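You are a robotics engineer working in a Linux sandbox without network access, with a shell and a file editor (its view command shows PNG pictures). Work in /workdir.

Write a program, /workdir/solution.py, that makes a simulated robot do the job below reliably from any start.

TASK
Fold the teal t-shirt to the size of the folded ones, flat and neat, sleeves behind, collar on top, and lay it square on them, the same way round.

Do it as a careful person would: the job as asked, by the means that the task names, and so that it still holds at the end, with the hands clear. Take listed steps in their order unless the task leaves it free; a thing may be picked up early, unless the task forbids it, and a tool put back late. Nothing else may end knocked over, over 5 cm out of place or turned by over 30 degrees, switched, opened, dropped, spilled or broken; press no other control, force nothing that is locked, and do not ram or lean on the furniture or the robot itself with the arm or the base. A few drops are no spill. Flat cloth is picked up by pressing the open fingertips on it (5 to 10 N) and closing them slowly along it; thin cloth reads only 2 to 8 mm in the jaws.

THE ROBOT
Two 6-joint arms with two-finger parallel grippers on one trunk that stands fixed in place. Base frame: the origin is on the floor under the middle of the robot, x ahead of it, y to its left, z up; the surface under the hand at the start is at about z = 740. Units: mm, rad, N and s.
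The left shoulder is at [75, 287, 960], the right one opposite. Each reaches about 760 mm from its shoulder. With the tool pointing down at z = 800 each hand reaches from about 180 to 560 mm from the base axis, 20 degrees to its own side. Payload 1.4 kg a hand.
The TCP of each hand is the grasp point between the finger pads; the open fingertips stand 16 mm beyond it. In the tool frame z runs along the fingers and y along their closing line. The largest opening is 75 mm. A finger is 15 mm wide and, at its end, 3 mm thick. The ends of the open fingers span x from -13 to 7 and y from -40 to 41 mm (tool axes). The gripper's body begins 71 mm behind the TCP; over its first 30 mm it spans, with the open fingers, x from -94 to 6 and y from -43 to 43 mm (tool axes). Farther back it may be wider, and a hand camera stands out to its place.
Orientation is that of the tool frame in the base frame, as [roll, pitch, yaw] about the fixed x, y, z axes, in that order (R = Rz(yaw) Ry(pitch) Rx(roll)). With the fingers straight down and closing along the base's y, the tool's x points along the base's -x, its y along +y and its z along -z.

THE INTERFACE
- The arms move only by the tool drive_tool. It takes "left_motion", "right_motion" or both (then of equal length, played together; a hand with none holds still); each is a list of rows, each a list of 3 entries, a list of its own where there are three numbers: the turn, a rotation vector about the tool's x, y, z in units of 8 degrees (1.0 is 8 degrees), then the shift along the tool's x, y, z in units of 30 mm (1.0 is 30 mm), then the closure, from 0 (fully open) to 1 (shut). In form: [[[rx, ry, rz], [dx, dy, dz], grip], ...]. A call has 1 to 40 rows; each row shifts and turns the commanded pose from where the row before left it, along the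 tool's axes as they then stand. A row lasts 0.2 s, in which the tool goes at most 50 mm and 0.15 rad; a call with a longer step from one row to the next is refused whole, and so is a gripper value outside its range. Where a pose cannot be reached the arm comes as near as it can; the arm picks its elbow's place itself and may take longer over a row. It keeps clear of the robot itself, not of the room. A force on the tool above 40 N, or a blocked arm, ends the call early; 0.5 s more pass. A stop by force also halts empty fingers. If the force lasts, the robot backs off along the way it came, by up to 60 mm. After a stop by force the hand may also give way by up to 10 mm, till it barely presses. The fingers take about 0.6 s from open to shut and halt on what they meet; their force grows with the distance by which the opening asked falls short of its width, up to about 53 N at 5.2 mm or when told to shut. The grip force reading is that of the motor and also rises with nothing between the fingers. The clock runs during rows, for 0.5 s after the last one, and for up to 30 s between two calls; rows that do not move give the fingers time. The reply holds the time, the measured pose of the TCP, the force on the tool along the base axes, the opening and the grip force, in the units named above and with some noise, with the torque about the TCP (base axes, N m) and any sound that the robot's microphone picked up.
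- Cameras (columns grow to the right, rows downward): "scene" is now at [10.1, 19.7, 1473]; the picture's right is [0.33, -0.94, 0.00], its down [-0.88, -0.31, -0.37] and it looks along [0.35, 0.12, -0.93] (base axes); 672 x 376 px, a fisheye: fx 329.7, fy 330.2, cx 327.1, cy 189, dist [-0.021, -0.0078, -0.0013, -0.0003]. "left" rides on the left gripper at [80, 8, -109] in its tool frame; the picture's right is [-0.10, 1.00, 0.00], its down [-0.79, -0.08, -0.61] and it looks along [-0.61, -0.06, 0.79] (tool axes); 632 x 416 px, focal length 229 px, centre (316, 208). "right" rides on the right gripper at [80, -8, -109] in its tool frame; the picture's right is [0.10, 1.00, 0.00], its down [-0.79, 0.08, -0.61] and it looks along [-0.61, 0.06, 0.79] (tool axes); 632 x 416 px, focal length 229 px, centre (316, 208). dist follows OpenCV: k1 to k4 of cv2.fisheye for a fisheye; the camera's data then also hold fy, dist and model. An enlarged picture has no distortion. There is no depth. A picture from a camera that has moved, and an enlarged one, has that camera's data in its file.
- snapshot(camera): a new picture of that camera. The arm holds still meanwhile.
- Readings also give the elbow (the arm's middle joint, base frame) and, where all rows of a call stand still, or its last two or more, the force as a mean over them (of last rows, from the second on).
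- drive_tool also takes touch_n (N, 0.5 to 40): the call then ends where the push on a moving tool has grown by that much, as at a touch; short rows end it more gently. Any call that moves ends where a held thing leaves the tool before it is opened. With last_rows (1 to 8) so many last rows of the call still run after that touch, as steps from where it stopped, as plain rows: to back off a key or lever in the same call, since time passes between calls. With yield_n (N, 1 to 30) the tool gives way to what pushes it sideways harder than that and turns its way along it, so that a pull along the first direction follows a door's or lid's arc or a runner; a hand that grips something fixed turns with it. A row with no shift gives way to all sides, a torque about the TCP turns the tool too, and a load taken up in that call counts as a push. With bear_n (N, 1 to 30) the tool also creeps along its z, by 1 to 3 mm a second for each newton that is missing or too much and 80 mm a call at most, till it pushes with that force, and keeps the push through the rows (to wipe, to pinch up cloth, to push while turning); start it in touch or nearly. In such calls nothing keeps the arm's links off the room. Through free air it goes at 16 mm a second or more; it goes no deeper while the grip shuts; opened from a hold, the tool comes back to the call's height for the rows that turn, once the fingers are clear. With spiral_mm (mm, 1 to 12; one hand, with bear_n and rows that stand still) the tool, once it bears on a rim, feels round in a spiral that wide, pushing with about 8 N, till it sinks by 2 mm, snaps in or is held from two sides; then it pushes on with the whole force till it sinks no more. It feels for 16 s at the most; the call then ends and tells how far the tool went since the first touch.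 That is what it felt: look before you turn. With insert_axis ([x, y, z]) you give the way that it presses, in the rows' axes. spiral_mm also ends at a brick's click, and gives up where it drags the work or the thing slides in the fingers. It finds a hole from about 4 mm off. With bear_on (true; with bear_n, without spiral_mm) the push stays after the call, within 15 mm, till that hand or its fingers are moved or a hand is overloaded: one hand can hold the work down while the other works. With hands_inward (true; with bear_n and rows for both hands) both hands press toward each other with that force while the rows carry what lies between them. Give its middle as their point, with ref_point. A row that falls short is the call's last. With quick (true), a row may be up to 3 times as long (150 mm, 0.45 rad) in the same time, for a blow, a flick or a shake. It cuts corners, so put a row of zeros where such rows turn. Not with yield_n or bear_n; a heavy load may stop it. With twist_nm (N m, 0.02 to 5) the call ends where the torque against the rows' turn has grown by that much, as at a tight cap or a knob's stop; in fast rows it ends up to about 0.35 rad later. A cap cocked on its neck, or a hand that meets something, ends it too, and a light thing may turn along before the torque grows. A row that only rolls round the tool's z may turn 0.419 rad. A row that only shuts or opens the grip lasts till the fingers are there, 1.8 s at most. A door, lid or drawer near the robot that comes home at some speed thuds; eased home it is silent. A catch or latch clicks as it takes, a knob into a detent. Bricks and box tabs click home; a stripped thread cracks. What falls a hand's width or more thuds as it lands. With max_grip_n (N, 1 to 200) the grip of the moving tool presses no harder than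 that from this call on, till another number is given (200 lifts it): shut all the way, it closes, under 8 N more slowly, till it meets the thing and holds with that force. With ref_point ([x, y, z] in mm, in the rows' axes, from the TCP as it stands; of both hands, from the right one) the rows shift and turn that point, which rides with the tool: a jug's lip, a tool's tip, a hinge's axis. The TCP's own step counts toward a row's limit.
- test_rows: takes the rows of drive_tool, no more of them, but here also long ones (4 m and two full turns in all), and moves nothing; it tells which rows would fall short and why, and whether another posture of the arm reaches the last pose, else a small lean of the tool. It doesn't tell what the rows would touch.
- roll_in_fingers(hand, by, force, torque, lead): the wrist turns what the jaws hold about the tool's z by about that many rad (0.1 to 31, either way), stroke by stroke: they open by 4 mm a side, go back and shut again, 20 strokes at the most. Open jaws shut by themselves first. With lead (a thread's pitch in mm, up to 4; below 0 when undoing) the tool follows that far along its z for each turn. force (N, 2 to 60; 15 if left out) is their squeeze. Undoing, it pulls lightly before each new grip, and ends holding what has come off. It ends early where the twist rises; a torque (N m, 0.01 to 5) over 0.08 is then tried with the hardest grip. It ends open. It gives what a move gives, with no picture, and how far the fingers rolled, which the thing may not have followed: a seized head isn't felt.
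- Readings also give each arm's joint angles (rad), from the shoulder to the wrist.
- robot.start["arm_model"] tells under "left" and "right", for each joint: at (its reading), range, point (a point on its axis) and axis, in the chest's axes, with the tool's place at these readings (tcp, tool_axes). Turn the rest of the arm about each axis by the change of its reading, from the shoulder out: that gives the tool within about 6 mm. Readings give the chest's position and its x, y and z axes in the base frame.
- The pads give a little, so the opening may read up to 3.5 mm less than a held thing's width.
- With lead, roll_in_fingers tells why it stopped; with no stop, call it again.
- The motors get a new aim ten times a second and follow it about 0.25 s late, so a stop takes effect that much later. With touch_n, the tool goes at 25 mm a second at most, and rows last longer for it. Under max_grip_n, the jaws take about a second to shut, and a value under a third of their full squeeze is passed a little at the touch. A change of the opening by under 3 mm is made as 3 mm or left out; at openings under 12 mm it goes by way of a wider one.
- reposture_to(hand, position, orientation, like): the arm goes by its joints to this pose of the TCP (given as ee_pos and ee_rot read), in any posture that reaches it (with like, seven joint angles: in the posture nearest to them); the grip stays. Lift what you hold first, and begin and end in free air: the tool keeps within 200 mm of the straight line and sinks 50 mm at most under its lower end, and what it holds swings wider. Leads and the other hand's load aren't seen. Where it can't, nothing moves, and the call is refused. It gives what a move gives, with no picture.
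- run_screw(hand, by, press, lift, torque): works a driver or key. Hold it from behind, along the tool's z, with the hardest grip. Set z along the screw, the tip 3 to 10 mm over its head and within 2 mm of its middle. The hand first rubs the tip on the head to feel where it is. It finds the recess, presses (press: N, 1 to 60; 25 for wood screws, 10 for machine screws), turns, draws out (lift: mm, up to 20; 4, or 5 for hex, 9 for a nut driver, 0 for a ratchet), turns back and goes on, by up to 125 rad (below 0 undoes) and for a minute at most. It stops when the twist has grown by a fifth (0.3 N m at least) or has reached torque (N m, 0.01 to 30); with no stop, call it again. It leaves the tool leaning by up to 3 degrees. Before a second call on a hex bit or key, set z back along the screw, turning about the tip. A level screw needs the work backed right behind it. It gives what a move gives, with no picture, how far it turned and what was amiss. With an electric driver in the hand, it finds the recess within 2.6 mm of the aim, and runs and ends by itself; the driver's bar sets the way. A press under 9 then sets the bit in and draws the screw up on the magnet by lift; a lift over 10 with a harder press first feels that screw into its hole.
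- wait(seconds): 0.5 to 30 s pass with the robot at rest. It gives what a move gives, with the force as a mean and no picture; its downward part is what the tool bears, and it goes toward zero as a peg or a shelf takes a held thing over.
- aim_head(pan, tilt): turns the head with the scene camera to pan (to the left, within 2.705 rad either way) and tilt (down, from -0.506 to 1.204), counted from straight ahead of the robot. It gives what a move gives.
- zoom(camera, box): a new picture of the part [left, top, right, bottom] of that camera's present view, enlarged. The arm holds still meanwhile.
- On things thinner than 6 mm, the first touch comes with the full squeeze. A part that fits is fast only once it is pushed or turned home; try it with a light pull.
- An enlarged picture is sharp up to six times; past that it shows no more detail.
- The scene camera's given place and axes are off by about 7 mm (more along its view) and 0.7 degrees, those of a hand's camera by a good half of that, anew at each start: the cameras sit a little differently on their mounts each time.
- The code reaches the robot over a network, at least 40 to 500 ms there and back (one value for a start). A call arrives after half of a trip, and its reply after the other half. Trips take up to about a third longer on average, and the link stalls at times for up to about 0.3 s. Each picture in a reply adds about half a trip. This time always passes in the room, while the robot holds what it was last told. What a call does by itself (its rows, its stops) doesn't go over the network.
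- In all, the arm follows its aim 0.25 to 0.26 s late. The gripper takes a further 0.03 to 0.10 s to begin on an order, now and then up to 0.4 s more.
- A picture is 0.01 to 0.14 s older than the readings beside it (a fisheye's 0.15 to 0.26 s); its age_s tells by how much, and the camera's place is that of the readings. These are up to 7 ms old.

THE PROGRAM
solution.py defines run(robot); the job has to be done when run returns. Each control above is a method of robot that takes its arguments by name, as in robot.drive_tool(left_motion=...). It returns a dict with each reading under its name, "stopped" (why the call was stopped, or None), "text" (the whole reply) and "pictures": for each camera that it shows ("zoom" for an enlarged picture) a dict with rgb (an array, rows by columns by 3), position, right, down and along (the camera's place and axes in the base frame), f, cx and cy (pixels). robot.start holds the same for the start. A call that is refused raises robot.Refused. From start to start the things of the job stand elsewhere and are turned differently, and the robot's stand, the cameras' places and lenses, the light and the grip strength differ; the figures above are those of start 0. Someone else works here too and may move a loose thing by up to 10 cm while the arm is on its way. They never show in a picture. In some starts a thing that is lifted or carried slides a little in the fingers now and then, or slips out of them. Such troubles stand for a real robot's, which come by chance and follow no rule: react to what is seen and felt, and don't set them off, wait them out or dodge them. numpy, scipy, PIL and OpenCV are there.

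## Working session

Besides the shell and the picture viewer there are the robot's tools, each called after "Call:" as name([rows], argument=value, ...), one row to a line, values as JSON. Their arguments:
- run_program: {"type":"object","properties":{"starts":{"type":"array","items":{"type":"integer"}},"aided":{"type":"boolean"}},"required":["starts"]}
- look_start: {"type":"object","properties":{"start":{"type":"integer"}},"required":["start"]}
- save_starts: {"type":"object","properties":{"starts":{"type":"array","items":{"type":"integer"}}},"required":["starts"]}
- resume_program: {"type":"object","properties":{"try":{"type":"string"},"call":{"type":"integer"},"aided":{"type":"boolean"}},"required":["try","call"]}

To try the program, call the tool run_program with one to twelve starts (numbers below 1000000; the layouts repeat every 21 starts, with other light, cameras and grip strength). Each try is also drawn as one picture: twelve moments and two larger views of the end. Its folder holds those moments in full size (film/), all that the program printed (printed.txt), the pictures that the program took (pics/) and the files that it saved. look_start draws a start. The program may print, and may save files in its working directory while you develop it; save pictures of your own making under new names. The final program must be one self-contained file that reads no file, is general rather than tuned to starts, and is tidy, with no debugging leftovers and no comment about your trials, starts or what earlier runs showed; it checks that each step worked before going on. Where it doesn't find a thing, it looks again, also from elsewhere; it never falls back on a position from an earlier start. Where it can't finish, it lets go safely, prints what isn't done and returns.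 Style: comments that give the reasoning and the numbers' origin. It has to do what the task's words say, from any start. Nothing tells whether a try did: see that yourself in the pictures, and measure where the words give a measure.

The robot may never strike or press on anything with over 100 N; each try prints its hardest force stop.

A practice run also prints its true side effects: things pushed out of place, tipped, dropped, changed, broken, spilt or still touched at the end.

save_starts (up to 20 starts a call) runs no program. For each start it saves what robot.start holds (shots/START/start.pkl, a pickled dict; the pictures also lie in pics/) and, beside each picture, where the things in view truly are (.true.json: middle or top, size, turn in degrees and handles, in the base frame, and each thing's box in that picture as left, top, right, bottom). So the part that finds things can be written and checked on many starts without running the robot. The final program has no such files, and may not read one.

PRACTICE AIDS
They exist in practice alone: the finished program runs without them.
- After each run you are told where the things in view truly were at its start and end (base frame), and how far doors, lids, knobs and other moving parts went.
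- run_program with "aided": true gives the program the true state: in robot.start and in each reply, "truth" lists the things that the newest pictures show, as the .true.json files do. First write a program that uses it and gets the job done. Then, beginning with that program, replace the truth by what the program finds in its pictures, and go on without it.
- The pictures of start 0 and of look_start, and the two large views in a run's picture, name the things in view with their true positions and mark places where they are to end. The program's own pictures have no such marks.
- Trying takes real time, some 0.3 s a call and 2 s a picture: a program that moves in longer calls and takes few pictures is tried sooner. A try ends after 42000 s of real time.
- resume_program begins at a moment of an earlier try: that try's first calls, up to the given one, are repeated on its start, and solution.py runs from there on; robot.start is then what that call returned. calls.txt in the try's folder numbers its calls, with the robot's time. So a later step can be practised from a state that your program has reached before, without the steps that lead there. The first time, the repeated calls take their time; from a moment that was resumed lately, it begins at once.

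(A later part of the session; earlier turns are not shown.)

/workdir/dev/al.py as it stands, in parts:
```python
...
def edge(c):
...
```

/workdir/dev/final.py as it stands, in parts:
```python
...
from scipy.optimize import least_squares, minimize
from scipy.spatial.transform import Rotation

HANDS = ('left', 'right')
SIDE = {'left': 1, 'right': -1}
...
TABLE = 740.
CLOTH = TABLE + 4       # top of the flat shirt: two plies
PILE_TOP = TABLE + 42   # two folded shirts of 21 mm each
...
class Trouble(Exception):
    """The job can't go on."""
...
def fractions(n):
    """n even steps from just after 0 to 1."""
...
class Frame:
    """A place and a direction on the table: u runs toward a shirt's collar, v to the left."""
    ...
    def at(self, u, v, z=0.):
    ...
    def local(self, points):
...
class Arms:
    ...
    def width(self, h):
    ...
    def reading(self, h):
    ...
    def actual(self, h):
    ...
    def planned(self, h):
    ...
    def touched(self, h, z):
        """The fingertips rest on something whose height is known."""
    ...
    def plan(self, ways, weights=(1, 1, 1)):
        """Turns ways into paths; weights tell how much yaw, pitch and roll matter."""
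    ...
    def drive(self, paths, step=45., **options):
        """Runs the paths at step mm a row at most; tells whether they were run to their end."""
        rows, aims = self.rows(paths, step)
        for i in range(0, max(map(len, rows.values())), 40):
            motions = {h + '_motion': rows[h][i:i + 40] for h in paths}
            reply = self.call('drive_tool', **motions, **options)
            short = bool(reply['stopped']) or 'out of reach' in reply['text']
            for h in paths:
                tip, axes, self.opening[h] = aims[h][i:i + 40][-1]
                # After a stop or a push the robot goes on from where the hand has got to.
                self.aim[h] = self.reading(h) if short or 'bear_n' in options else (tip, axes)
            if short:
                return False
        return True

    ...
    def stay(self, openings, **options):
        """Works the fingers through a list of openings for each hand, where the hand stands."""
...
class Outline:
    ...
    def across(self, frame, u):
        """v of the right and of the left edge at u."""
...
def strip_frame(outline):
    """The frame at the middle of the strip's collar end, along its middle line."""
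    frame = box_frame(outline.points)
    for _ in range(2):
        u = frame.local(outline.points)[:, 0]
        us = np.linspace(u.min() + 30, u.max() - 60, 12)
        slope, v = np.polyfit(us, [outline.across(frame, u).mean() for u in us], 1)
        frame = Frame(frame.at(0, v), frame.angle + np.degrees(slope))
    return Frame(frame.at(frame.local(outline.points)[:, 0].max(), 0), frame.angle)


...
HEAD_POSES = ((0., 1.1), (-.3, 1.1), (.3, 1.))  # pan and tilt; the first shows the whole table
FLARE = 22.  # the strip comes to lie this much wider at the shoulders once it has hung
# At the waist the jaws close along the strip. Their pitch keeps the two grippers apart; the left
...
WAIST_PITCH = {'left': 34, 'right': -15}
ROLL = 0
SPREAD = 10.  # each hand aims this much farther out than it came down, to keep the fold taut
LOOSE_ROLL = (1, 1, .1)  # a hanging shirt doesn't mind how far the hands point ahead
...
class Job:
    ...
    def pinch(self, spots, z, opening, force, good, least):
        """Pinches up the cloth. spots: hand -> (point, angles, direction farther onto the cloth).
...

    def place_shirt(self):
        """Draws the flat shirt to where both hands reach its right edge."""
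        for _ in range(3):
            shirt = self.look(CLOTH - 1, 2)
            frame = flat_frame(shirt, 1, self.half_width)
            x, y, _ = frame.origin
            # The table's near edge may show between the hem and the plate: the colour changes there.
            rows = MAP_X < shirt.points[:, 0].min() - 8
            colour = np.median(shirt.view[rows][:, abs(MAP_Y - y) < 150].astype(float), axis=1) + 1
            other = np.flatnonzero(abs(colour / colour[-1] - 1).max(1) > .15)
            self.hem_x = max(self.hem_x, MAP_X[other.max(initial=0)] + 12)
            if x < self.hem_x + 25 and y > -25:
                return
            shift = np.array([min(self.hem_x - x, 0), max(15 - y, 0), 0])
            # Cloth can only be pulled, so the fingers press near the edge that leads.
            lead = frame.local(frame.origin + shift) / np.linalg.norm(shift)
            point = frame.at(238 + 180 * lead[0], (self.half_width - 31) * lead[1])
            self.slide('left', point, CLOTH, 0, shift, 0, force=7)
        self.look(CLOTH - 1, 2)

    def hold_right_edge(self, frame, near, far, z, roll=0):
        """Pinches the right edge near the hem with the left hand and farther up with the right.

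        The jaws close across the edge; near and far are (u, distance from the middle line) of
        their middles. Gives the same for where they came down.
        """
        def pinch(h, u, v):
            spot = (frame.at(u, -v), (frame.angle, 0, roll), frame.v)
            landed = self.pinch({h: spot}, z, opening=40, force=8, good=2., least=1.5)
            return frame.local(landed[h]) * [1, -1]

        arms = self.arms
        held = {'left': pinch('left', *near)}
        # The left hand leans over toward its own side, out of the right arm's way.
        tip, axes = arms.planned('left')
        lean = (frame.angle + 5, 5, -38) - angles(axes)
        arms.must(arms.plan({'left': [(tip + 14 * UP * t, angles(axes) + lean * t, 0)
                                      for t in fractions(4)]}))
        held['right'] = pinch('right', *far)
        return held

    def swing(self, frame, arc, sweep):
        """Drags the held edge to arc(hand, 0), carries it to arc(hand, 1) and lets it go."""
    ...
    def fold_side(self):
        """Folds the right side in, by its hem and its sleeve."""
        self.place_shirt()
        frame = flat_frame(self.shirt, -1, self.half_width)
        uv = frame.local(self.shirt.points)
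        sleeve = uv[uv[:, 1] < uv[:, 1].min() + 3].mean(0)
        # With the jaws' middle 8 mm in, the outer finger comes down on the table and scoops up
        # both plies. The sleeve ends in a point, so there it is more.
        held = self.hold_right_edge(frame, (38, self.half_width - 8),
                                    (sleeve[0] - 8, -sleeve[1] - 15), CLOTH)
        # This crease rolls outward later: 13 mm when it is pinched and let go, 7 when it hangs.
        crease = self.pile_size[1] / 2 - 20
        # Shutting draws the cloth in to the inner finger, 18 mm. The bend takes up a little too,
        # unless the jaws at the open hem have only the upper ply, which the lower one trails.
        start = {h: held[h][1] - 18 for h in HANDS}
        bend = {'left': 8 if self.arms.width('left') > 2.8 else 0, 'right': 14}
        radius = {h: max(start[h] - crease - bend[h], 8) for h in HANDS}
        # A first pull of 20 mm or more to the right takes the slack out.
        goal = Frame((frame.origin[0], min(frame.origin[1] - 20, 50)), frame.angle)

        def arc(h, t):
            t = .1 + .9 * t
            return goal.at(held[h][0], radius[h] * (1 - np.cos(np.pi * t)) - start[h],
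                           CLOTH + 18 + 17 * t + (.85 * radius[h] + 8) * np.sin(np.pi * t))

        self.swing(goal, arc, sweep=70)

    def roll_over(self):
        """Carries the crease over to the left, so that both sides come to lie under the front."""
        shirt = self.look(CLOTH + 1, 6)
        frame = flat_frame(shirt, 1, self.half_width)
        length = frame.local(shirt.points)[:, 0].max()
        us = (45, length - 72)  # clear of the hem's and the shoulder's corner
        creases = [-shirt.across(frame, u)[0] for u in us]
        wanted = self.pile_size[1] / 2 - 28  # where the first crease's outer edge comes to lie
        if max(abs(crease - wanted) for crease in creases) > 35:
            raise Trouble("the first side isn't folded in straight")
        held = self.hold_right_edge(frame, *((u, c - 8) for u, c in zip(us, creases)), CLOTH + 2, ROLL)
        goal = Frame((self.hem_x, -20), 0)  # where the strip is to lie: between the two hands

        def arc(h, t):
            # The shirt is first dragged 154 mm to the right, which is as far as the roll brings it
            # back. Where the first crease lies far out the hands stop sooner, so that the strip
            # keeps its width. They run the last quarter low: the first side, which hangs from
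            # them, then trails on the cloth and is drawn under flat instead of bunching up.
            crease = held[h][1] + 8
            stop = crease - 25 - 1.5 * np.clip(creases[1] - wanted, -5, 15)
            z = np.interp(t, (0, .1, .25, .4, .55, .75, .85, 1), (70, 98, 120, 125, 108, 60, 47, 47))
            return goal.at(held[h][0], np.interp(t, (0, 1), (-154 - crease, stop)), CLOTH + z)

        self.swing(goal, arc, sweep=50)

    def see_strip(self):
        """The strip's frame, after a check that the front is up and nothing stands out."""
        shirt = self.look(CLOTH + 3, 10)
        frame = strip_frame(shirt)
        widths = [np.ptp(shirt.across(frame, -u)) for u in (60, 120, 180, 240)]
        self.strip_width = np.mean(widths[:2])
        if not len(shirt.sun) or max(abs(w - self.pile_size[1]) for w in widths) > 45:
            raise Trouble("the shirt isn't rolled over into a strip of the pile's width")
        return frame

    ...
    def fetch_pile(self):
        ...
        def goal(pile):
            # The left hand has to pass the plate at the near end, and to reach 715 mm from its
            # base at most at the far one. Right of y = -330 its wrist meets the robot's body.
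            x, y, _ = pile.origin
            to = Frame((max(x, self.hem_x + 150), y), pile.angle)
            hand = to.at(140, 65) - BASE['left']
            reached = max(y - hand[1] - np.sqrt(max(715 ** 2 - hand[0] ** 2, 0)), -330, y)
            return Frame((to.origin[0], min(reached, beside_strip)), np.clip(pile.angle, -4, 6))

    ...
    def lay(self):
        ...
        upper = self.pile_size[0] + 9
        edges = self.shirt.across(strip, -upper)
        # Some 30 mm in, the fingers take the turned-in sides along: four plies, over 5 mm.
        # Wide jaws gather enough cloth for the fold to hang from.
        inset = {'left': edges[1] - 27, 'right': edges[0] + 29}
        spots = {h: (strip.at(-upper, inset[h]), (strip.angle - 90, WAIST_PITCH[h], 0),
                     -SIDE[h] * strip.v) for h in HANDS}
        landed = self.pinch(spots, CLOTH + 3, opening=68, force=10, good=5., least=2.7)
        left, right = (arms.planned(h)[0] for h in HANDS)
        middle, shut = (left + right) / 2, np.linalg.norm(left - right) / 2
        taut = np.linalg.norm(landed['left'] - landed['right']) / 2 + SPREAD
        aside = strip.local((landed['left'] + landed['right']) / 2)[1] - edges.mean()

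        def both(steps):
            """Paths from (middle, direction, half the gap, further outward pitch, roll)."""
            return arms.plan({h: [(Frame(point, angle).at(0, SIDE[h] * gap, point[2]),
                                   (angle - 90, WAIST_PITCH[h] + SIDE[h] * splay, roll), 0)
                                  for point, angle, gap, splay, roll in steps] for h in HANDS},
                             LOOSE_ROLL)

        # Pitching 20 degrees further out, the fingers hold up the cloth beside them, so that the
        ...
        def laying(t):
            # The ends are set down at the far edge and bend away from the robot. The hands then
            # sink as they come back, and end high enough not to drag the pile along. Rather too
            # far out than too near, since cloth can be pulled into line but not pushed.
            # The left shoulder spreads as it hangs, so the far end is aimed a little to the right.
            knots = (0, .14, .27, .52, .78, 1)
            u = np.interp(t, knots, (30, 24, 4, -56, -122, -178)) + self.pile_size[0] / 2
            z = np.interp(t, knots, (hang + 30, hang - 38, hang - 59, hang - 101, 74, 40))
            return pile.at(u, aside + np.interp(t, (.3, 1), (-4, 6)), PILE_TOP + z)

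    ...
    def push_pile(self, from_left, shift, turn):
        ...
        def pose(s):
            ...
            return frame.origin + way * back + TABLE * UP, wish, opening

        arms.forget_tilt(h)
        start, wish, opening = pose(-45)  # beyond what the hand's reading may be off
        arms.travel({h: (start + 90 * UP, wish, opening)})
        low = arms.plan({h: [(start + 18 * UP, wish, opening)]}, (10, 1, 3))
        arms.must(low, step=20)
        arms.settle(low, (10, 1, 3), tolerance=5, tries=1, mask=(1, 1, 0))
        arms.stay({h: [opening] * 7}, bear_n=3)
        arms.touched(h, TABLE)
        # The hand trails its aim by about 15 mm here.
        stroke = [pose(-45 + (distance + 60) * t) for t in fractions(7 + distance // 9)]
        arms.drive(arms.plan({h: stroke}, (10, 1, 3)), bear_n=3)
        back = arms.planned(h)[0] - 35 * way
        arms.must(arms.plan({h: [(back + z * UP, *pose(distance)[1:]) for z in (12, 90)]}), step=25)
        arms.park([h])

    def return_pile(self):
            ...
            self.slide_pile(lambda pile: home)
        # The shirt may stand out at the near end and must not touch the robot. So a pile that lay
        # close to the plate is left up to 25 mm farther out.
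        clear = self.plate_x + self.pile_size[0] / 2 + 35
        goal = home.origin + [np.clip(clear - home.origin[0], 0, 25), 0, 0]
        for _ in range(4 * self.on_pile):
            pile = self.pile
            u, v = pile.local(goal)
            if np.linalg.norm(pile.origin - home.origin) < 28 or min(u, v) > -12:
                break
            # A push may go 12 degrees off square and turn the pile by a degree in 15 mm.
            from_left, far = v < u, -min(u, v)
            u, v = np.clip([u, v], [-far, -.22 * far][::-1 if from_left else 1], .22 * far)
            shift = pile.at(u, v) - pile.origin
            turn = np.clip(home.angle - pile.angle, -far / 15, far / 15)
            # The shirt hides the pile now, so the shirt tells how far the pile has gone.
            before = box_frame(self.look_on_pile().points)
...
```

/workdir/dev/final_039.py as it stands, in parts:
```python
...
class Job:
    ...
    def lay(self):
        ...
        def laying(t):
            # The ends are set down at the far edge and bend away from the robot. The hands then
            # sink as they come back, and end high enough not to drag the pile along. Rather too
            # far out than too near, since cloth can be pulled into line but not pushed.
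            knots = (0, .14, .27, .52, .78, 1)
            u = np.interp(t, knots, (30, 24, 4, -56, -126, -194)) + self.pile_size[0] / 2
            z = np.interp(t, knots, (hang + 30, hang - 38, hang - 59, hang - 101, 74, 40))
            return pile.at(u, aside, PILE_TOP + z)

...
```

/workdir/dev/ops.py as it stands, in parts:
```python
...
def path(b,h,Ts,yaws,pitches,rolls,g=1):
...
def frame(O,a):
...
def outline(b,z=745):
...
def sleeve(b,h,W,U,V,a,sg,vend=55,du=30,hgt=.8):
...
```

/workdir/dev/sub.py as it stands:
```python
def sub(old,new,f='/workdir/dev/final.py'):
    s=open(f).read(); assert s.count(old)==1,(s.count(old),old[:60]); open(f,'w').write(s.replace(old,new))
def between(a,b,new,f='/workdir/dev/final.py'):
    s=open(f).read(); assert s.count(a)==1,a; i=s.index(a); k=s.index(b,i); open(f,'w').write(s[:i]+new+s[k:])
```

Call:
run_program(starts=[13])

```text
start 13: the program ran to its end; ended at 43 s after 27 calls; force stops 0; side effects: none; picture: runs/041_start13/film.png
truly, at the start (base frame, mm): teal t-shirt middle [421.0, 100.0, 742.0], its own corners (two of the hem, then the upper outer ends) [[199.0, -78.0, 742.0], [181.0, 255.0, 742.0], [523.0, 359.0, 743.0], [549.0, -146.0, 743.0]], the middle of its top edge [624.0, 111.0, 742.0], 100% lying open; folded white t-shirt middle [276.0, -231.0, 771.0], turned -88.0 degrees; folded yellow t-shirt middle [286.0, -227.0, 750.0], turned -91.0 degrees
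truly, at the end (base frame, mm): teal t-shirt middle [421.0, 100.0, 742.0], its own corners (two of the hem, then the upper outer ends) [[199.0, -78.0, 742.0], [181.0, 255.0, 742.0], [523.0, 359.0, 743.0], [549.0, -146.0, 743.0]], the middle of its top edge [624.0, 111.0, 742.0], 100% lying open; folded white t-shirt middle [276.0, -231.0, 771.0], turned -88.0 degrees; folded yellow t-shirt middle [286.0, -227.0, 750.0], turned -91.0 degrees
9.5 -0.1] [-3.7, 3.6, 0.0]
back [ 473.9 -563.3  805.5] [-0.4 19.1  0.2] [-2.8, 1.9, -0.1]
bear [ 477.2 -564.3  802.1] [-0.3 19.5 -0.1] [-2.9, 2.2, 0.3]
back [ 475.2 -562.8  806.6] [-0.1 19.2  0.2] [-3.6, 2.9, 0.2]
every row is in reach
low [ 495.3 -562.3  755.3] [ 0.5 19.3  0.2] [-3.7, 1.9, 0.3]
bear [ 501.6 -563.8  742.7] [ 0.6 19.2  0.4] [-1.3, -3.1, 12.3]
clock: 17.2
left_ee_pos: [281.4, 183.3, 1009.4]
left_ee_rot: [3.137, 0.009, 3.131]
left_contact_force: [0.2, -0.6, -0.1]
left_mean force: [0.11, -0.16, 0.12]
left_ft_torque: [0.03, 0.01, -0.03]
left_gripper_width: 75.0
left_finger_force: 0.0
left_joint angles: [0.421, 0.068, 0.0, 1.637, 1.431, 1.58, 0.41]
left_elbow: [95.0, 285.0, 1223.1]
right_ee_pos: [496.3, -563.9, 757.8]
right_ee_rot: [3.135, 0.335, -3.134]
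right_contact_force: [-1.3, -3.1, 12.3]
right_mean force: [-4.89, 1.1, 7.45]
right_ft_torque: [0.49, 0.15, 0.13]
right_gripper_width: 74.9
right_finger_force: 0.1
right_joint angles: [-0.56, 1.025, 0.0, 1.178, 0.656, 1.388, -0.543]
right_elbow: [268.0, -430.1, 1097.1]
right joints allow a turn about the tool's z of: [2.618, -1.571]
chest position: [-0.2, 0.1, 960.0]
chest axes: [[1.0, 0.0, 0.0003], [0.0, 1.0, -0.0002], [-0.0003, 0.0002, 1.0]]
head pan, tilt: [0.775, 1.171]
still [ 501.6 -563.7  742.7] [ 0.6 19.2  0.4] [-0.7, -2.7, 11.2]
bear [ 501.6 -563.7  742.7] [ 0.6 19.2  0.4] [-2.4, -2.0, 11.1]
back [ 484.9 -562.4  796.1] [-0.2 19.9 -0.1] [-0.8, 0.1, 0.8]
low [ 497.8 -562.1  752.9] [ 0.4 19.4  0.2] [-3.1, 1.4, 0.1]
bear [ 501.7 -562.8  742.7] [ 0.6 19.   0.4] [-4.7, 1.2, 11.8]
still [ 501.7 -562.8  742.7] [ 0.6 19.   0.4] [-5.5, 0.5, 12.2]
bear [ 501.6 -562.7  742.6] [ 0.4 19.1  0.4] [-6.9, 2.0, 11.4]
back [ 488.  -564.6  790.9] [-0.3 19.8 -0.2] [-4.5, 2.4, 0.1]
low [ 496.2 -561.5  755.8] [ 0.4 19.3  0.2] [-3.9, 3.0, 0.4]
bear [ 501.2 -561.9  742.7] [ 0.5 19.   0.4] [-5.1, -0.2, 11.8]
still [ 501.2 -561.9  742.7] [ 0.5 19.   0.4] [-5.2, 0.0, 12.0]
bear [ 501.1 -561.8  742.9] [ 0.5 19.1  0.3] [-2.6, -2.1, 10.8]
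back [ 487.7 -562.6  795.1] [-0.  19.8 -0.2] [-4.2, 3.4, 0.2]
repost [ 477.1 -558.4  796.7] [-0.3 19.1  0.2] [3.9, -2.7, -0.9]
clock: 42.3
left_ee_pos: [281.4, 183.3, 1009.4]
left_ee_rot: [3.137, 0.009, 3.131]
left_contact_force: [-0.1, 0.0, -0.3]
left_ft_torque: [-0.01, -0.02, 0.0]
left_gripper_width: 75.0
left_finger_force: 0.1
left_joint angles: [0.421, 0.068, 0.0, 1.639, 1.431, 1.58, 0.41]
left_elbow: [95.0, 285.0, 1223
back [ 474.4 -557.7  803.5] [-0.2 19.4 -0. ] [0.0, 0.0, 1.4]
```

```bash
cd /workdir; cp dev/final.py dev/final_040.py; python3 - <<'EOF'
import sys; sys.path.insert(0,'dev')
from sub import *
sub('''                # After a stop or a push the robot goes on from where the hand has got to.
                self.aim[h] = self.reading(h) if short or 'bear_n' in options else (tip, axes)
''','''                if 'bear_n' in options:
                    # The aim has crept along the fingers, to 0.7 mm a newton beyond the hand.
                    crept = (self.reading(h)[0] - tip) @ axes[:, 2] + .7 * options['bear_n']
                    tip = tip + crept * axes[:, 2]
                # After a stop the robot goes on from where the hand has got to.
                self.aim[h] = self.reading(h) if short else (tip, axes)
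''')
sub("left, right = (arms.planned(h)[0] for h in HANDS)","left, right = (arms.actual(h)[0] for h in HANDS)")
sub('''        arms.stay({h: [opening] * 7}, bear_n=3)
        arms.touched(h, TABLE)
        # The hand trails its aim by about 15 mm here.
        stroke = [pose(-45 + (distance + 60) * t) for t in fractions(7 + distance // 9)]
        arms.drive(arms.plan({h: stroke}, (10, 1, 3)), bear_n=3)
''','''        arms.stay({h: [opening] * 10}, bear_n=4)
        arms.touched(h, TABLE)
        # Besides what it lags already, the hand trails its aim by about 15 mm as it pushes.
        lead = arms.planned(h)[0] - arms.actual(h)[0]
        stroke = [pose(-45 + (distance + 60) * t) for t in fractions(7 + distance // 9)]
        stroke = [(tip + lead, *rest) for tip, *rest in stroke]
        arms.drive(arms.plan({h: stroke}, (10, 1, 3)), bear_n=3)
''')
sub("            if np.linalg.norm(pile.origin - home.origin) < 28 or min(u, v) > -12:","            if np.linalg.norm(pile.origin - home.origin) < 30 or min(u, v) > -14:")
sub("max(x, self.hem_x + 150)","max(x, self.hem_x + 140)")
between("        # This crease rolls outward later","\n        def arc(h, t):\n            t = .1",'''        # Shutting draws the cloth in to the inner finger, 18 mm. The bend takes up 17 mm.
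        start = {h: held[h][1] - 18 for h in HANDS}
        radius = {h: max(start[h] - self.crease(h) - 17, 8) for h in HANDS}
        # A first pull to the right takes the slack out and keeps the right hand's goal in reach.
        goal = Frame((frame.origin[0], min(frame.origin[1] - 20, 20)), frame.angle)
''')
sub('''    def place_shirt(self):''','''    def crease(self, h):
        """How far from the middle line the first crease is to lie, at that hand's end.

        It rolls outward by 20 mm as it is pinched, let go and hung. At the hem it is 12 mm farther
        in: wide sides don't swing open, and the lower half stays hidden under the upper.
        """
        return self.pile_size[1] / 2 - {'left': 32, 'right': 20}[h]

    def place_shirt(self):''')
between("        us = (45, length - 72)","        self.swing(goal, arc, sweep=50)",'''        us = {'left': 45, 'right': length - 72}  # clear of the hem's and the shoulder's corner
        creases = {h: -shirt.across(frame, us[h])[0] for h in HANDS}
        if any(abs(creases[h] - self.crease(h)) > 35 for h in HANDS):
            raise Trouble("the first side isn't folded in straight")
        held = self.hold_right_edge(frame, *((us[h], creases[h] - 8) for h in HANDS), plies=4)
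        # The strip is to lie between the two hands. It tapers to the hem, which turns it 3 degrees.
        goal = Frame((self.hem_x, -12), -3)

        def arc(h, t):
            # The shirt is first dragged 154 mm to the right, which is as far as the roll brings it
            # back. Every 2 mm that the hands stop short of the crease's place take 1 mm off the
            # strip's width. They run the last quarter low: the first side, which hangs from them,
            # then trails on the cloth and is drawn under flat instead of bunching up.
            crease = held[h][1] + 8
            short = {'left': 42, 'right': 15}[h] + 1.2 * np.clip(creases[h] - self.crease(h), -8, 15)
            v = np.interp(t, (0, 1), (-154 - crease, crease - short))
            z = np.interp(t, (0, .1, .25, .4, .55, .75, .85, 1), (65, 92, 112, 117, 100, 54, 43, 47))
            return goal.at(held[h][0], v, CLOTH + z)

''')
sub("def hold_right_edge(self, frame, near, far, z, roll=0):","def hold_right_edge(self, frame, near, far, plies):")
sub('''            spot = (frame.at(u, -v), (frame.angle, 0, roll), frame.v)
            landed = self.pinch({h: spot}, z, opening=40, force=8, good=2., least=1.5)
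''','''            # A degree of roll for each ply sets the outer finger on the table, so that it doesn't
            # ride over the edge.
            spot = (frame.at(u, -v), (frame.angle, 0, plies), frame.v)
            landed = self.pinch({h: spot}, TABLE + 2 + plies, opening=40, force=8, good=2., least=1.5)
''')
sub("(sleeve[0] - 8, -sleeve[1] - 15), CLOTH)","(sleeve[0] - 8, -sleeve[1] - 15), plies=2)")
sub("ROLL = 0\n","")
sub('''        widths = [np.ptp(shirt.across(frame, -u)) for u in (60, 120, 180, 240)]
        self.strip_width = np.mean(widths[:2])
        if not len(shirt.sun) or max(abs(w - self.pile_size[1]) for w in widths) > 45:
''','''        # A sleeve's tip may peep out; it drops back in once the strip hangs.
        self.strip_width = np.median([np.ptp(shirt.across(frame, -u)) for u in range(50, 240, 30)])
        if not len(shirt.sun) or abs(self.strip_width + FLARE - self.pile_size[1]) > 40:
''')
sub('''"""The strip's frame, after a check that the front is up and nothing stands out."""''','''"""The strip's frame, after a check of its width and that the front is up."""''')
sub("        slope, v = np.polyfit(us, [outline.across(frame, u).mean() for u in us], 1)\n","        slope, v = siegelslopes([outline.across(frame, u).mean() for u in us], us)\n")
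sub("from scipy.spatial.transform import Rotation\n","from scipy.spatial.transform import Rotation\nfrom scipy.stats import siegelslopes\n")
sub("FLARE = 22.","FLARE = 20.")
sub("            # The left shoulder spreads as it hangs, so the far end is aimed a little to the right.\n","")
sub("return pile.at(u, aside + np.interp(t, (.3, 1), (-4, 6)), PILE_TOP + z)","return pile.at(u, aside, PILE_TOP + z)")
sub("        aside = strip.local((landed['left'] + landed['right']) / 2)[1] - edges.mean()\n","        # Stretched out to the right, the arms bring the shirt down about 4 mm too far that way.\n        aside = strip.local((landed['left'] + landed['right']) / 2)[1] - edges.mean() + 4\n")
EOF
sed -i '$d' dev/hooks.py; cat dev/final.py dev/hooks.py > solution.py; python3 dev/mock.py runs/038_start691 2>&1 | tail -3
```

```text
Folded to [235. 212.] mm on a pile of [228. 188.] mm; near, right, far and left edge stand out by [ 9.  7. -2. 17.] mm.
Done.
calls 100 clock 181.7 /tmp/mock/900_start691/log.txt
```

```bash
cd /workdir; sed -i 's/(.85 \* radius\[h\] + 8)/(.85 * radius[h] + 2)/' dev/final.py; grep -n '\.85 \* radius' dev/final.py; cat dev/final.py dev/hooks.py > solution.py
```

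```text
834:                           CLOTH + 18 + 17 * t + (.85 * radius[h] + 2) * np.sin(np.pi * t))
```

Call:
run_program(starts=[759,761,762,763,764,765,767,768,769,771,773,774])

```text
start 759: the program ran to its end; ended at 226 s after 109 calls; force stops 0; side effects: none; picture: runs/042_start759/film.png
truly, at the start (base frame, mm): teal t-shirt middle [448.0, -11.0, 742.0], its own corners (two of the hem, then the upper outer ends) [[225.0, -189.0, 742.0], [208.0, 144.0, 742.0], [550.0, 247.0, 743.0], [576.0, -257.0, 743.0]], the middle of its top edge [651.0, 0.0, 742.0], 100% lying open; folded white t-shirt middle [410.0, -454.0, 771.0], turned -76.0 degrees; folded yellow t-shirt middle [420.0, -441.0, 750.0], turned -79.0 degrees
truly, at the end (base frame, mm): teal t-shirt middle [391.0, -488.0, 798.0], its own corners (two of the hem, then the upper outer ends) [[466.0, -474.0, 794.0], [490.0, -479.0, 784.0], [409.0, -409.0, 794.0], [451.0, -524.0, 796.0]], the middle of its top edge [503.0, -464.0, 783.0], 24% lying open; folded white t-shirt middle [414.0, -464.0, 771.0], turned -75.0 degrees; folded yellow t-shirt middle [424.0, -453.0, 750.0], turned -78.0 degrees
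Folded to [238. 175.] mm on a pile of [233. 192.] mm; near, right, far and left edge stand out by [ 10.   6.  -6. -23.] mm.
Done.

start 761: the program ran to its end; ended at 220 s after 112 calls; force stops 0; side effects: none; picture: runs/042_start761/film.png
truly, at the start (base frame, mm): teal t-shirt middle [421.0, -50.0, 742.0], its own corners (two of the hem, then the upper outer ends) [[199.0, -228.0, 742.0], [181.0, 104.0, 742.0], [523.0, 208.0, 743.0], [549.0, -296.0, 743.0]], the middle of its top edge [624.0, -39.0, 742.0], 100% lying open; folded white t-shirt middle [306.0, -453.0, 771.0], turned -75.0 degrees; folded yellow t-shirt middle [316.0, -441.0, 750.0], turned -78.0 degrees
truly, at the end (base frame, mm): teal t-shirt middle [311.0, -462.0, 798.0], its own corners (two of the hem, then the upper outer ends) [[386.0, -398.0, 785.0], [397.0, -413.0, 789.0], [354.0, -404.0, 799.0], [353.0, -520.0, 788.0]], the middle of its top edge [424.0, -443.0, 787.0], 24% lying open; folded white t-shirt middle [316.0, -461.0, 771.0], turned -74.0 degrees; folded yellow t-shirt middle [325.0, -450.0, 750.0], turned -76.0 degrees
Folded to [223. 175.] mm on a pile of [225. 184.] mm; near, right, far and left edge stand out by [-9. -9.  7.  0.] mm.
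Done.

start 762: the program ran to its end; ended at 220 s after 99 calls; force stops 0; side effects: none; picture: runs/042_start762/film.png
truly, at the start (base frame, mm): teal t-shirt middle [421.0, 0.0, 742.0], its own corners (two of the hem, then the upper outer ends) [[199.0, -178.0, 742.0], [181.0, 154.0, 742.0], [523.0, 258.0, 743.0], [549.0, -246.0, 743.0]], the middle of its top edge [624.0, 11.0, 742.0], 100% lying open; folded white t-shirt middle [353.0, -408.0, 771.0], turned -105.0 degrees; folded yellow t-shirt middle [362.0, -408.0, 750.0], turned -107.0 degrees
truly, at the end (base frame, mm): teal t-shirt middle [312.0, -425.0, 801.0], its own corners (two of the hem, then the upper outer ends) [[395.0, -408.0, 783.0], [412.0, -445.0, 784.0], [367.0, -375.0, 789.0], [337.0, -483.0, 799.0]], the middle of its top edge [427.0, -425.0, 797.0], 22% lying open; folded white t-shirt middle [335.0, -418.0, 771.0], turned -105.0 degrees; folded yellow t-shirt middle [344.0, -418.0, 750.0], turned -107.0 degrees
Folded to [225. 185.] mm on a pile of [227. 188.] mm; near, right, far and left edge stand out by [  2.  12.  -4. -15.] mm.
Done.

start 763: the program ran to its end; ended at 209 s after 100 calls; force stops 0; side effects: none; picture: runs/042_start763/film.png
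truly, at the start (base frame, mm): teal t-shirt middle [527.0, 132.0, 742.0], its own corners (two of the hem, then the upper outer ends) [[305.0, -46.0, 742.0], [287.0, 286.0, 742.0], [629.0, 390.0, 743.0], [655.0, -114.0, 743.0]], the middle of its top edge [730.0, 143.0, 742.0], 100% lying open; folded white t-shirt middle [458.0, -290.0, 771.0], turned -103.0 degrees; folded yellow t-shirt middle [468.0, -291.0, 750.0], turned -105.0 degrees
truly, at the end (base frame, mm): teal t-shirt middle [445.0, -301.0, 794.0], its own corners (two of the hem, then the upper outer ends) [[547.0, -289.0, 793.0], [546.0, -395.0, 791.0], [490.0, -249.0, 795.0], [482.0, -364.0, 794.0]], the middle of its top edge [556.0, -297.0, 790.0], 27% lying open; folded white t-shirt middle [465.0, -302.0, 771.0], turned -102.0 degrees; folded yellow t-shirt middle [475.0, -305.0, 750.0], turned -104.0 degrees
Folded to [235. 194.] mm on a pile of [228. 187.] mm; near, right, far and left edge stand out by [-0. 10.  7. -3.] mm.
Done.

start 764: the program ran to its end; ended at 225 s after 104 calls; force stops 0; side effects: none; picture: runs/042_start764/film.png
truly, at the start (base frame, mm): teal t-shirt middle [521.0, 50.0, 742.0], its own corners (two of the hem, then the upper outer ends) [[299.0, -128.0, 742.0], [281.0, 204.0, 742.0], [623.0, 308.0, 743.0], [649.0, -196.0, 743.0]], the middle of its top edge [724.0, 61.0, 742.0], 100% lying open; folded white t-shirt middle [477.0, -333.0, 771.0], turned -72.0 degrees; folded yellow t-shirt middle [487.0, -323.0, 750.0], turned -75.0 degrees
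truly, at the end (base frame, mm): teal t-shirt middle [499.0, -336.0, 799.0], its own corners (two of the hem, then the upper outer ends) [[575.0, -317.0, 786.0], [587.0, -334.0, 783.0], [555.0, -252.0, 783.0], [547.0, -392.0, 804.0]], the middle of its top edge [613.0, -292.0, 799.0], 23% lying open; folded white t-shirt middle [500.0, -335.0, 771.0], turned -75.0 degrees; folded yellow t-shirt middle [510.0, -323.0, 750.0], turned -78.0 degrees
Folded to [234. 171.] mm on a pile of [230. 186.] mm; near, right, far and left edge stand out by [ -4.  -5.   9. -11.] mm.
Done.

start 765: the program ran to its end; ended at 227 s after 107 calls; force stops 0; side effects: none; picture: runs/042_start765/film.png
truly, at the start (base frame, mm): teal t-shirt middle [521.0, 50.0, 742.0], its own corners (two of the hem, then the upper outer ends) [[299.0, -128.0, 742.0], [281.0, 204.0, 742.0], [623.0, 308.0, 743.0], [649.0, -196.0, 743.0]], the middle of its top edge [724.0, 61.0, 742.0], 100% lying open; folded white t-shirt middle [481.0, -329.0, 771.0], turned -103.0 degrees; folded yellow t-shirt middle [491.0, -330.0, 750.0], turned -106.0 degrees
truly, at the end (base frame, mm): teal t-shirt middle [452.0, -342.0, 801.0], its own corners (two of the hem, then the upper outer ends) [[540.0, -364.0, 787.0], [551.0, -346.0, 785.0], [522.0, -314.0, 793.0], [476.0, -381.0, 805.0]], the middle of its top edge [556.0, -370.0, 786.0], 21% lying open; folded white t-shirt middle [453.0, -333.0, 771.0], turned -102.0 degrees; folded yellow t-shirt middle [463.0, -335.0, 750.0], turned -105.0 degrees
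Folded to [222. 147.] mm on a pile of [227. 188.] mm; near, right, far and left edge stand out by [-12.  -3.   6. -37.] mm.
Not done: the shirt isn't within 25 mm of the pile's size; the shirt isn't within 25 mm of the pile's edges.

start 767: the program ran to its end; ended at 178 s after 88 calls; force stops 0; side effects: none; picture: runs/042_start767/film.png
truly, at the start (base frame, mm): teal t-shirt middle [451.0, 48.0, 742.0], its own corners (two of the hem, then the upper outer ends) [[217.0, -115.0, 742.0], [222.0, 218.0, 742.0], [569.0, 299.0, 743.0], [562.0, -206.0, 743.0]], the middle of its top edge [654.0, 45.0, 742.0], 100% lying open; folded white t-shirt middle [337.0, -369.0, 771.0], turned -98.0 degrees; folded yellow t-shirt middle [347.0, -373.0, 750.0], turned -101.0 degrees
truly, at the end (base frame, mm): teal t-shirt middle [341.0, -354.0, 797.0], its own corners (two of the hem, then the upper outer ends) [[446.0, -332.0, 788.0], [425.0, -342.0, 792.0], [422.0, -306.0, 796.0], [362.0, -413.0, 799.0]], the middle of its top edge [451.0, -350.0, 783.0], 24% lying open; folded white t-shirt middle [349.0, -345.0, 771.0], turned -96.0 degrees; folded yellow t-shirt middle [359.0, -348.0, 750.0], turned -99.0 degrees
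Folded to [224. 167.] mm on a pile of [224. 185.] mm; near, right, far and left edge stand out by [ -9.   2.   8. -20.] mm.
Done.

start 768: the program ran to its end; ended at 227 s after 102 calls; force stops 0; side effects: none; picture: runs/042_start768/film.png
truly, at the start (base frame, mm): teal t-shirt middle [421.0, 50.0, 742.0], its own corners (two of the hem, then the upper outer ends) [[199.0, -128.0, 742.0], [181.0, 205.0, 742.0], [523.0, 309.0, 743.0], [549.0, -196.0, 743.0]], the middle of its top edge [624.0, 61.0, 742.0], 100% lying open; folded white t-shirt middle [409.0, -367.0, 771.0], turned -81.0 degrees; folded yellow t-shirt middle [420.0, -356.0, 750.0], turned -84.0 degrees
truly, at the end (base frame, mm): teal t-shirt middle [391.0, -370.0, 801.0], its own corners (two of the hem, then the upper outer ends) [[471.0, -289.0, 786.0], [442.0, -360.0, 796.0], [433.0, -355.0, 792.0], [452.0, -414.0, 799.0]], the middle of its top edge [505.0, -343.0, 783.0], 25% lying open; folded white t-shirt middle [413.0, -368.0, 771.0], turned -77.0 degrees; folded yellow t-shirt middle [424.0, -356.0, 750.0], turned -79.0 degrees
Folded to [217. 197.] mm on a pile of [222. 182.] mm; near, right, far and left edge stand out by [ 3. -6. -8. 21.] mm.
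Done.

start 769: the program ran to its end; ended at 256 s after 105 calls; force stops 0; side effects: none; picture: runs/042_start769/film.png
truly, at the start (base frame, mm): teal t-shirt middle [421.0, 100.0, 742.0], its own corners (two of the hem, then the upper outer ends) [[199.0, -78.0, 742.0], [181.0, 254.0, 742.0], [523.0, 358.0, 743.0], [549.0, -146.0, 743.0]], the middle of its top edge [624.0, 111.0, 742.0], 100% lying open; folded white t-shirt middle [276.0, -231.0, 771.0], turned -88.0 degrees; folded yellow t-shirt middle [286.0, -227.0, 750.0], turned -91.0 degrees
truly, at the end (base frame, mm): teal t-shirt middle [280.0, -250.0, 797.0], its own corners (two of the hem, then the upper outer ends) [[363.0, -234.0, 788.0], [363.0, -226.0, 796.0], [329.0, -179.0, 797.0], [341.0, -287.0, 802.0]], the middle of its top edge [388.0, -218.0, 783.0], 26% lying open; folded white t-shirt middle [292.0, -244.0, 771.0], turned -79.0 degrees; folded yellow t-shirt middle [300.0, -232.0, 750.0], turned -81.0 degrees
Folded to [228. 180.] mm on a pile of [225. 186.] mm; near, right, far and left edge stand out by [ 1. -5.  2. -1.] mm.
Done.

start 771: the program ran to its end; ended at 142 s after 74 calls; force stops 0; side effects: none; picture: runs/042_start771/film.png
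truly, at the start (base frame, mm): teal t-shirt middle [465.0, -51.0, 742.0], its own corners (two of the hem, then the upper outer ends) [[241.0, -227.0, 742.0], [227.0, 105.0, 742.0], [568.0, 206.0, 743.0], [591.0, -298.0, 743.0]], the middle of its top edge [668.0, -42.0, 742.0], 100% lying open; folded white t-shirt middle [362.0, -482.0, 771.0], turned -77.0 degrees; folded yellow t-shirt middle [373.0, -470.0, 750.0], turned -80.0 degrees
truly, at the end (base frame, mm): teal t-shirt middle [388.0, 68.0, 741.0], its own corners (two of the hem, then the upper outer ends) [[231.0, -168.0, 742.0], [182.0, 139.0, 670.0], [407.0, 342.0, 742.0], [583.0, -127.0, 742.0]], the middle of its top edge [576.0, 140.0, 742.0], 100% lying open; folded white t-shirt middle [362.0, -482.0, 771.0], turned -77.0 degrees; folded yellow t-shirt middle [373.0, -470.0, 750.0], turned -80.0 degrees
Beginning a step anew: the fingers get no hold of the cloth.
Beginning a step anew: the shirt doesn't lie as this step needs it.
Not done: fold in the first side, fold under the second side, bring the pile within reach, fold the shirt in half onto the pile (the shirt doesn't lie as this step needs it).

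start 773: the program ran to its end; ended at 171 s after 86 calls; force stops 0; side effects: none; picture: runs/042_start773/film.png
truly, at the start (base frame, mm): teal t-shirt middle [471.0, 101.0, 742.0], its own corners (two of the hem, then the upper outer ends) [[249.0, -78.0, 742.0], [231.0, 255.0, 742.0], [573.0, 359.0, 743.0], [599.0, -146.0, 743.0]], the middle of its top edge [674.0, 111.0, 742.0], 100% lying open; folded white t-shirt middle [372.0, -275.0, 771.0], turned -99.0 degrees; folded yellow t-shirt middle [382.0, -278.0, 750.0], turned -101.0 degrees
truly, at the end (base frame, mm): teal t-shirt middle [365.0, -277.0, 799.0], its own corners (two of the hem, then the upper outer ends) [[453.0, -267.0, 791.0], [467.0, -302.0, 783.0], [449.0, -230.0, 792.0], [396.0, -350.0, 799.0]], the middle of its top edge [469.0, -289.0, 785.0], 24% lying open; folded white t-shirt middle [372.0, -275.0, 771.0], turned -99.0 degrees; folded yellow t-shirt middle [382.0, -278.0, 750.0], turned -101.0 degrees
Folded to [228. 177.] mm on a pile of [231. 188.] mm; near, right, far and left edge stand out by [ -5.  -2.   2. -10.] mm.
Done.

start 774: the program ran to its end; ended at 238 s after 102 calls; force stops 0; side effects: none; picture: runs/042_start774/film.png
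truly, at the start (base frame, mm): teal t-shirt middle [421.0, 0.0, 742.0], its own corners (two of the hem, then the upper outer ends) [[199.0, -178.0, 742.0], [181.0, 155.0, 742.0], [523.0, 259.0, 743.0], [549.0, -246.0, 743.0]], the middle of its top edge [624.0, 11.0, 742.0], 100% lying open; folded white t-shirt middle [287.0, -370.0, 771.0], turned -94.0 degrees; folded yellow t-shirt middle [297.0, -371.0, 750.0], turned -97.0 degrees
truly, at the end (base frame, mm): teal t-shirt middle [294.0, -381.0, 793.0], its own corners (two of the hem, then the upper outer ends) [[399.0, -350.0, 787.0], [395.0, -434.0, 787.0], [335.0, -329.0, 791.0], [342.0, -444.0, 800.0]], the middle of its top edge [408.0, -390.0, 783.0], 27% lying open; folded white t-shirt middle [304.0, -377.0, 771.0], turned -95.0 degrees; folded yellow t-shirt middle [311.0, -379.0, 750.0], turned -97.0 degrees
Folded to [235. 199.] mm on a pile of [229. 189.] mm; near, right, far and left edge stand out by [-1.  5.  7.  5.] mm.
Done.
```

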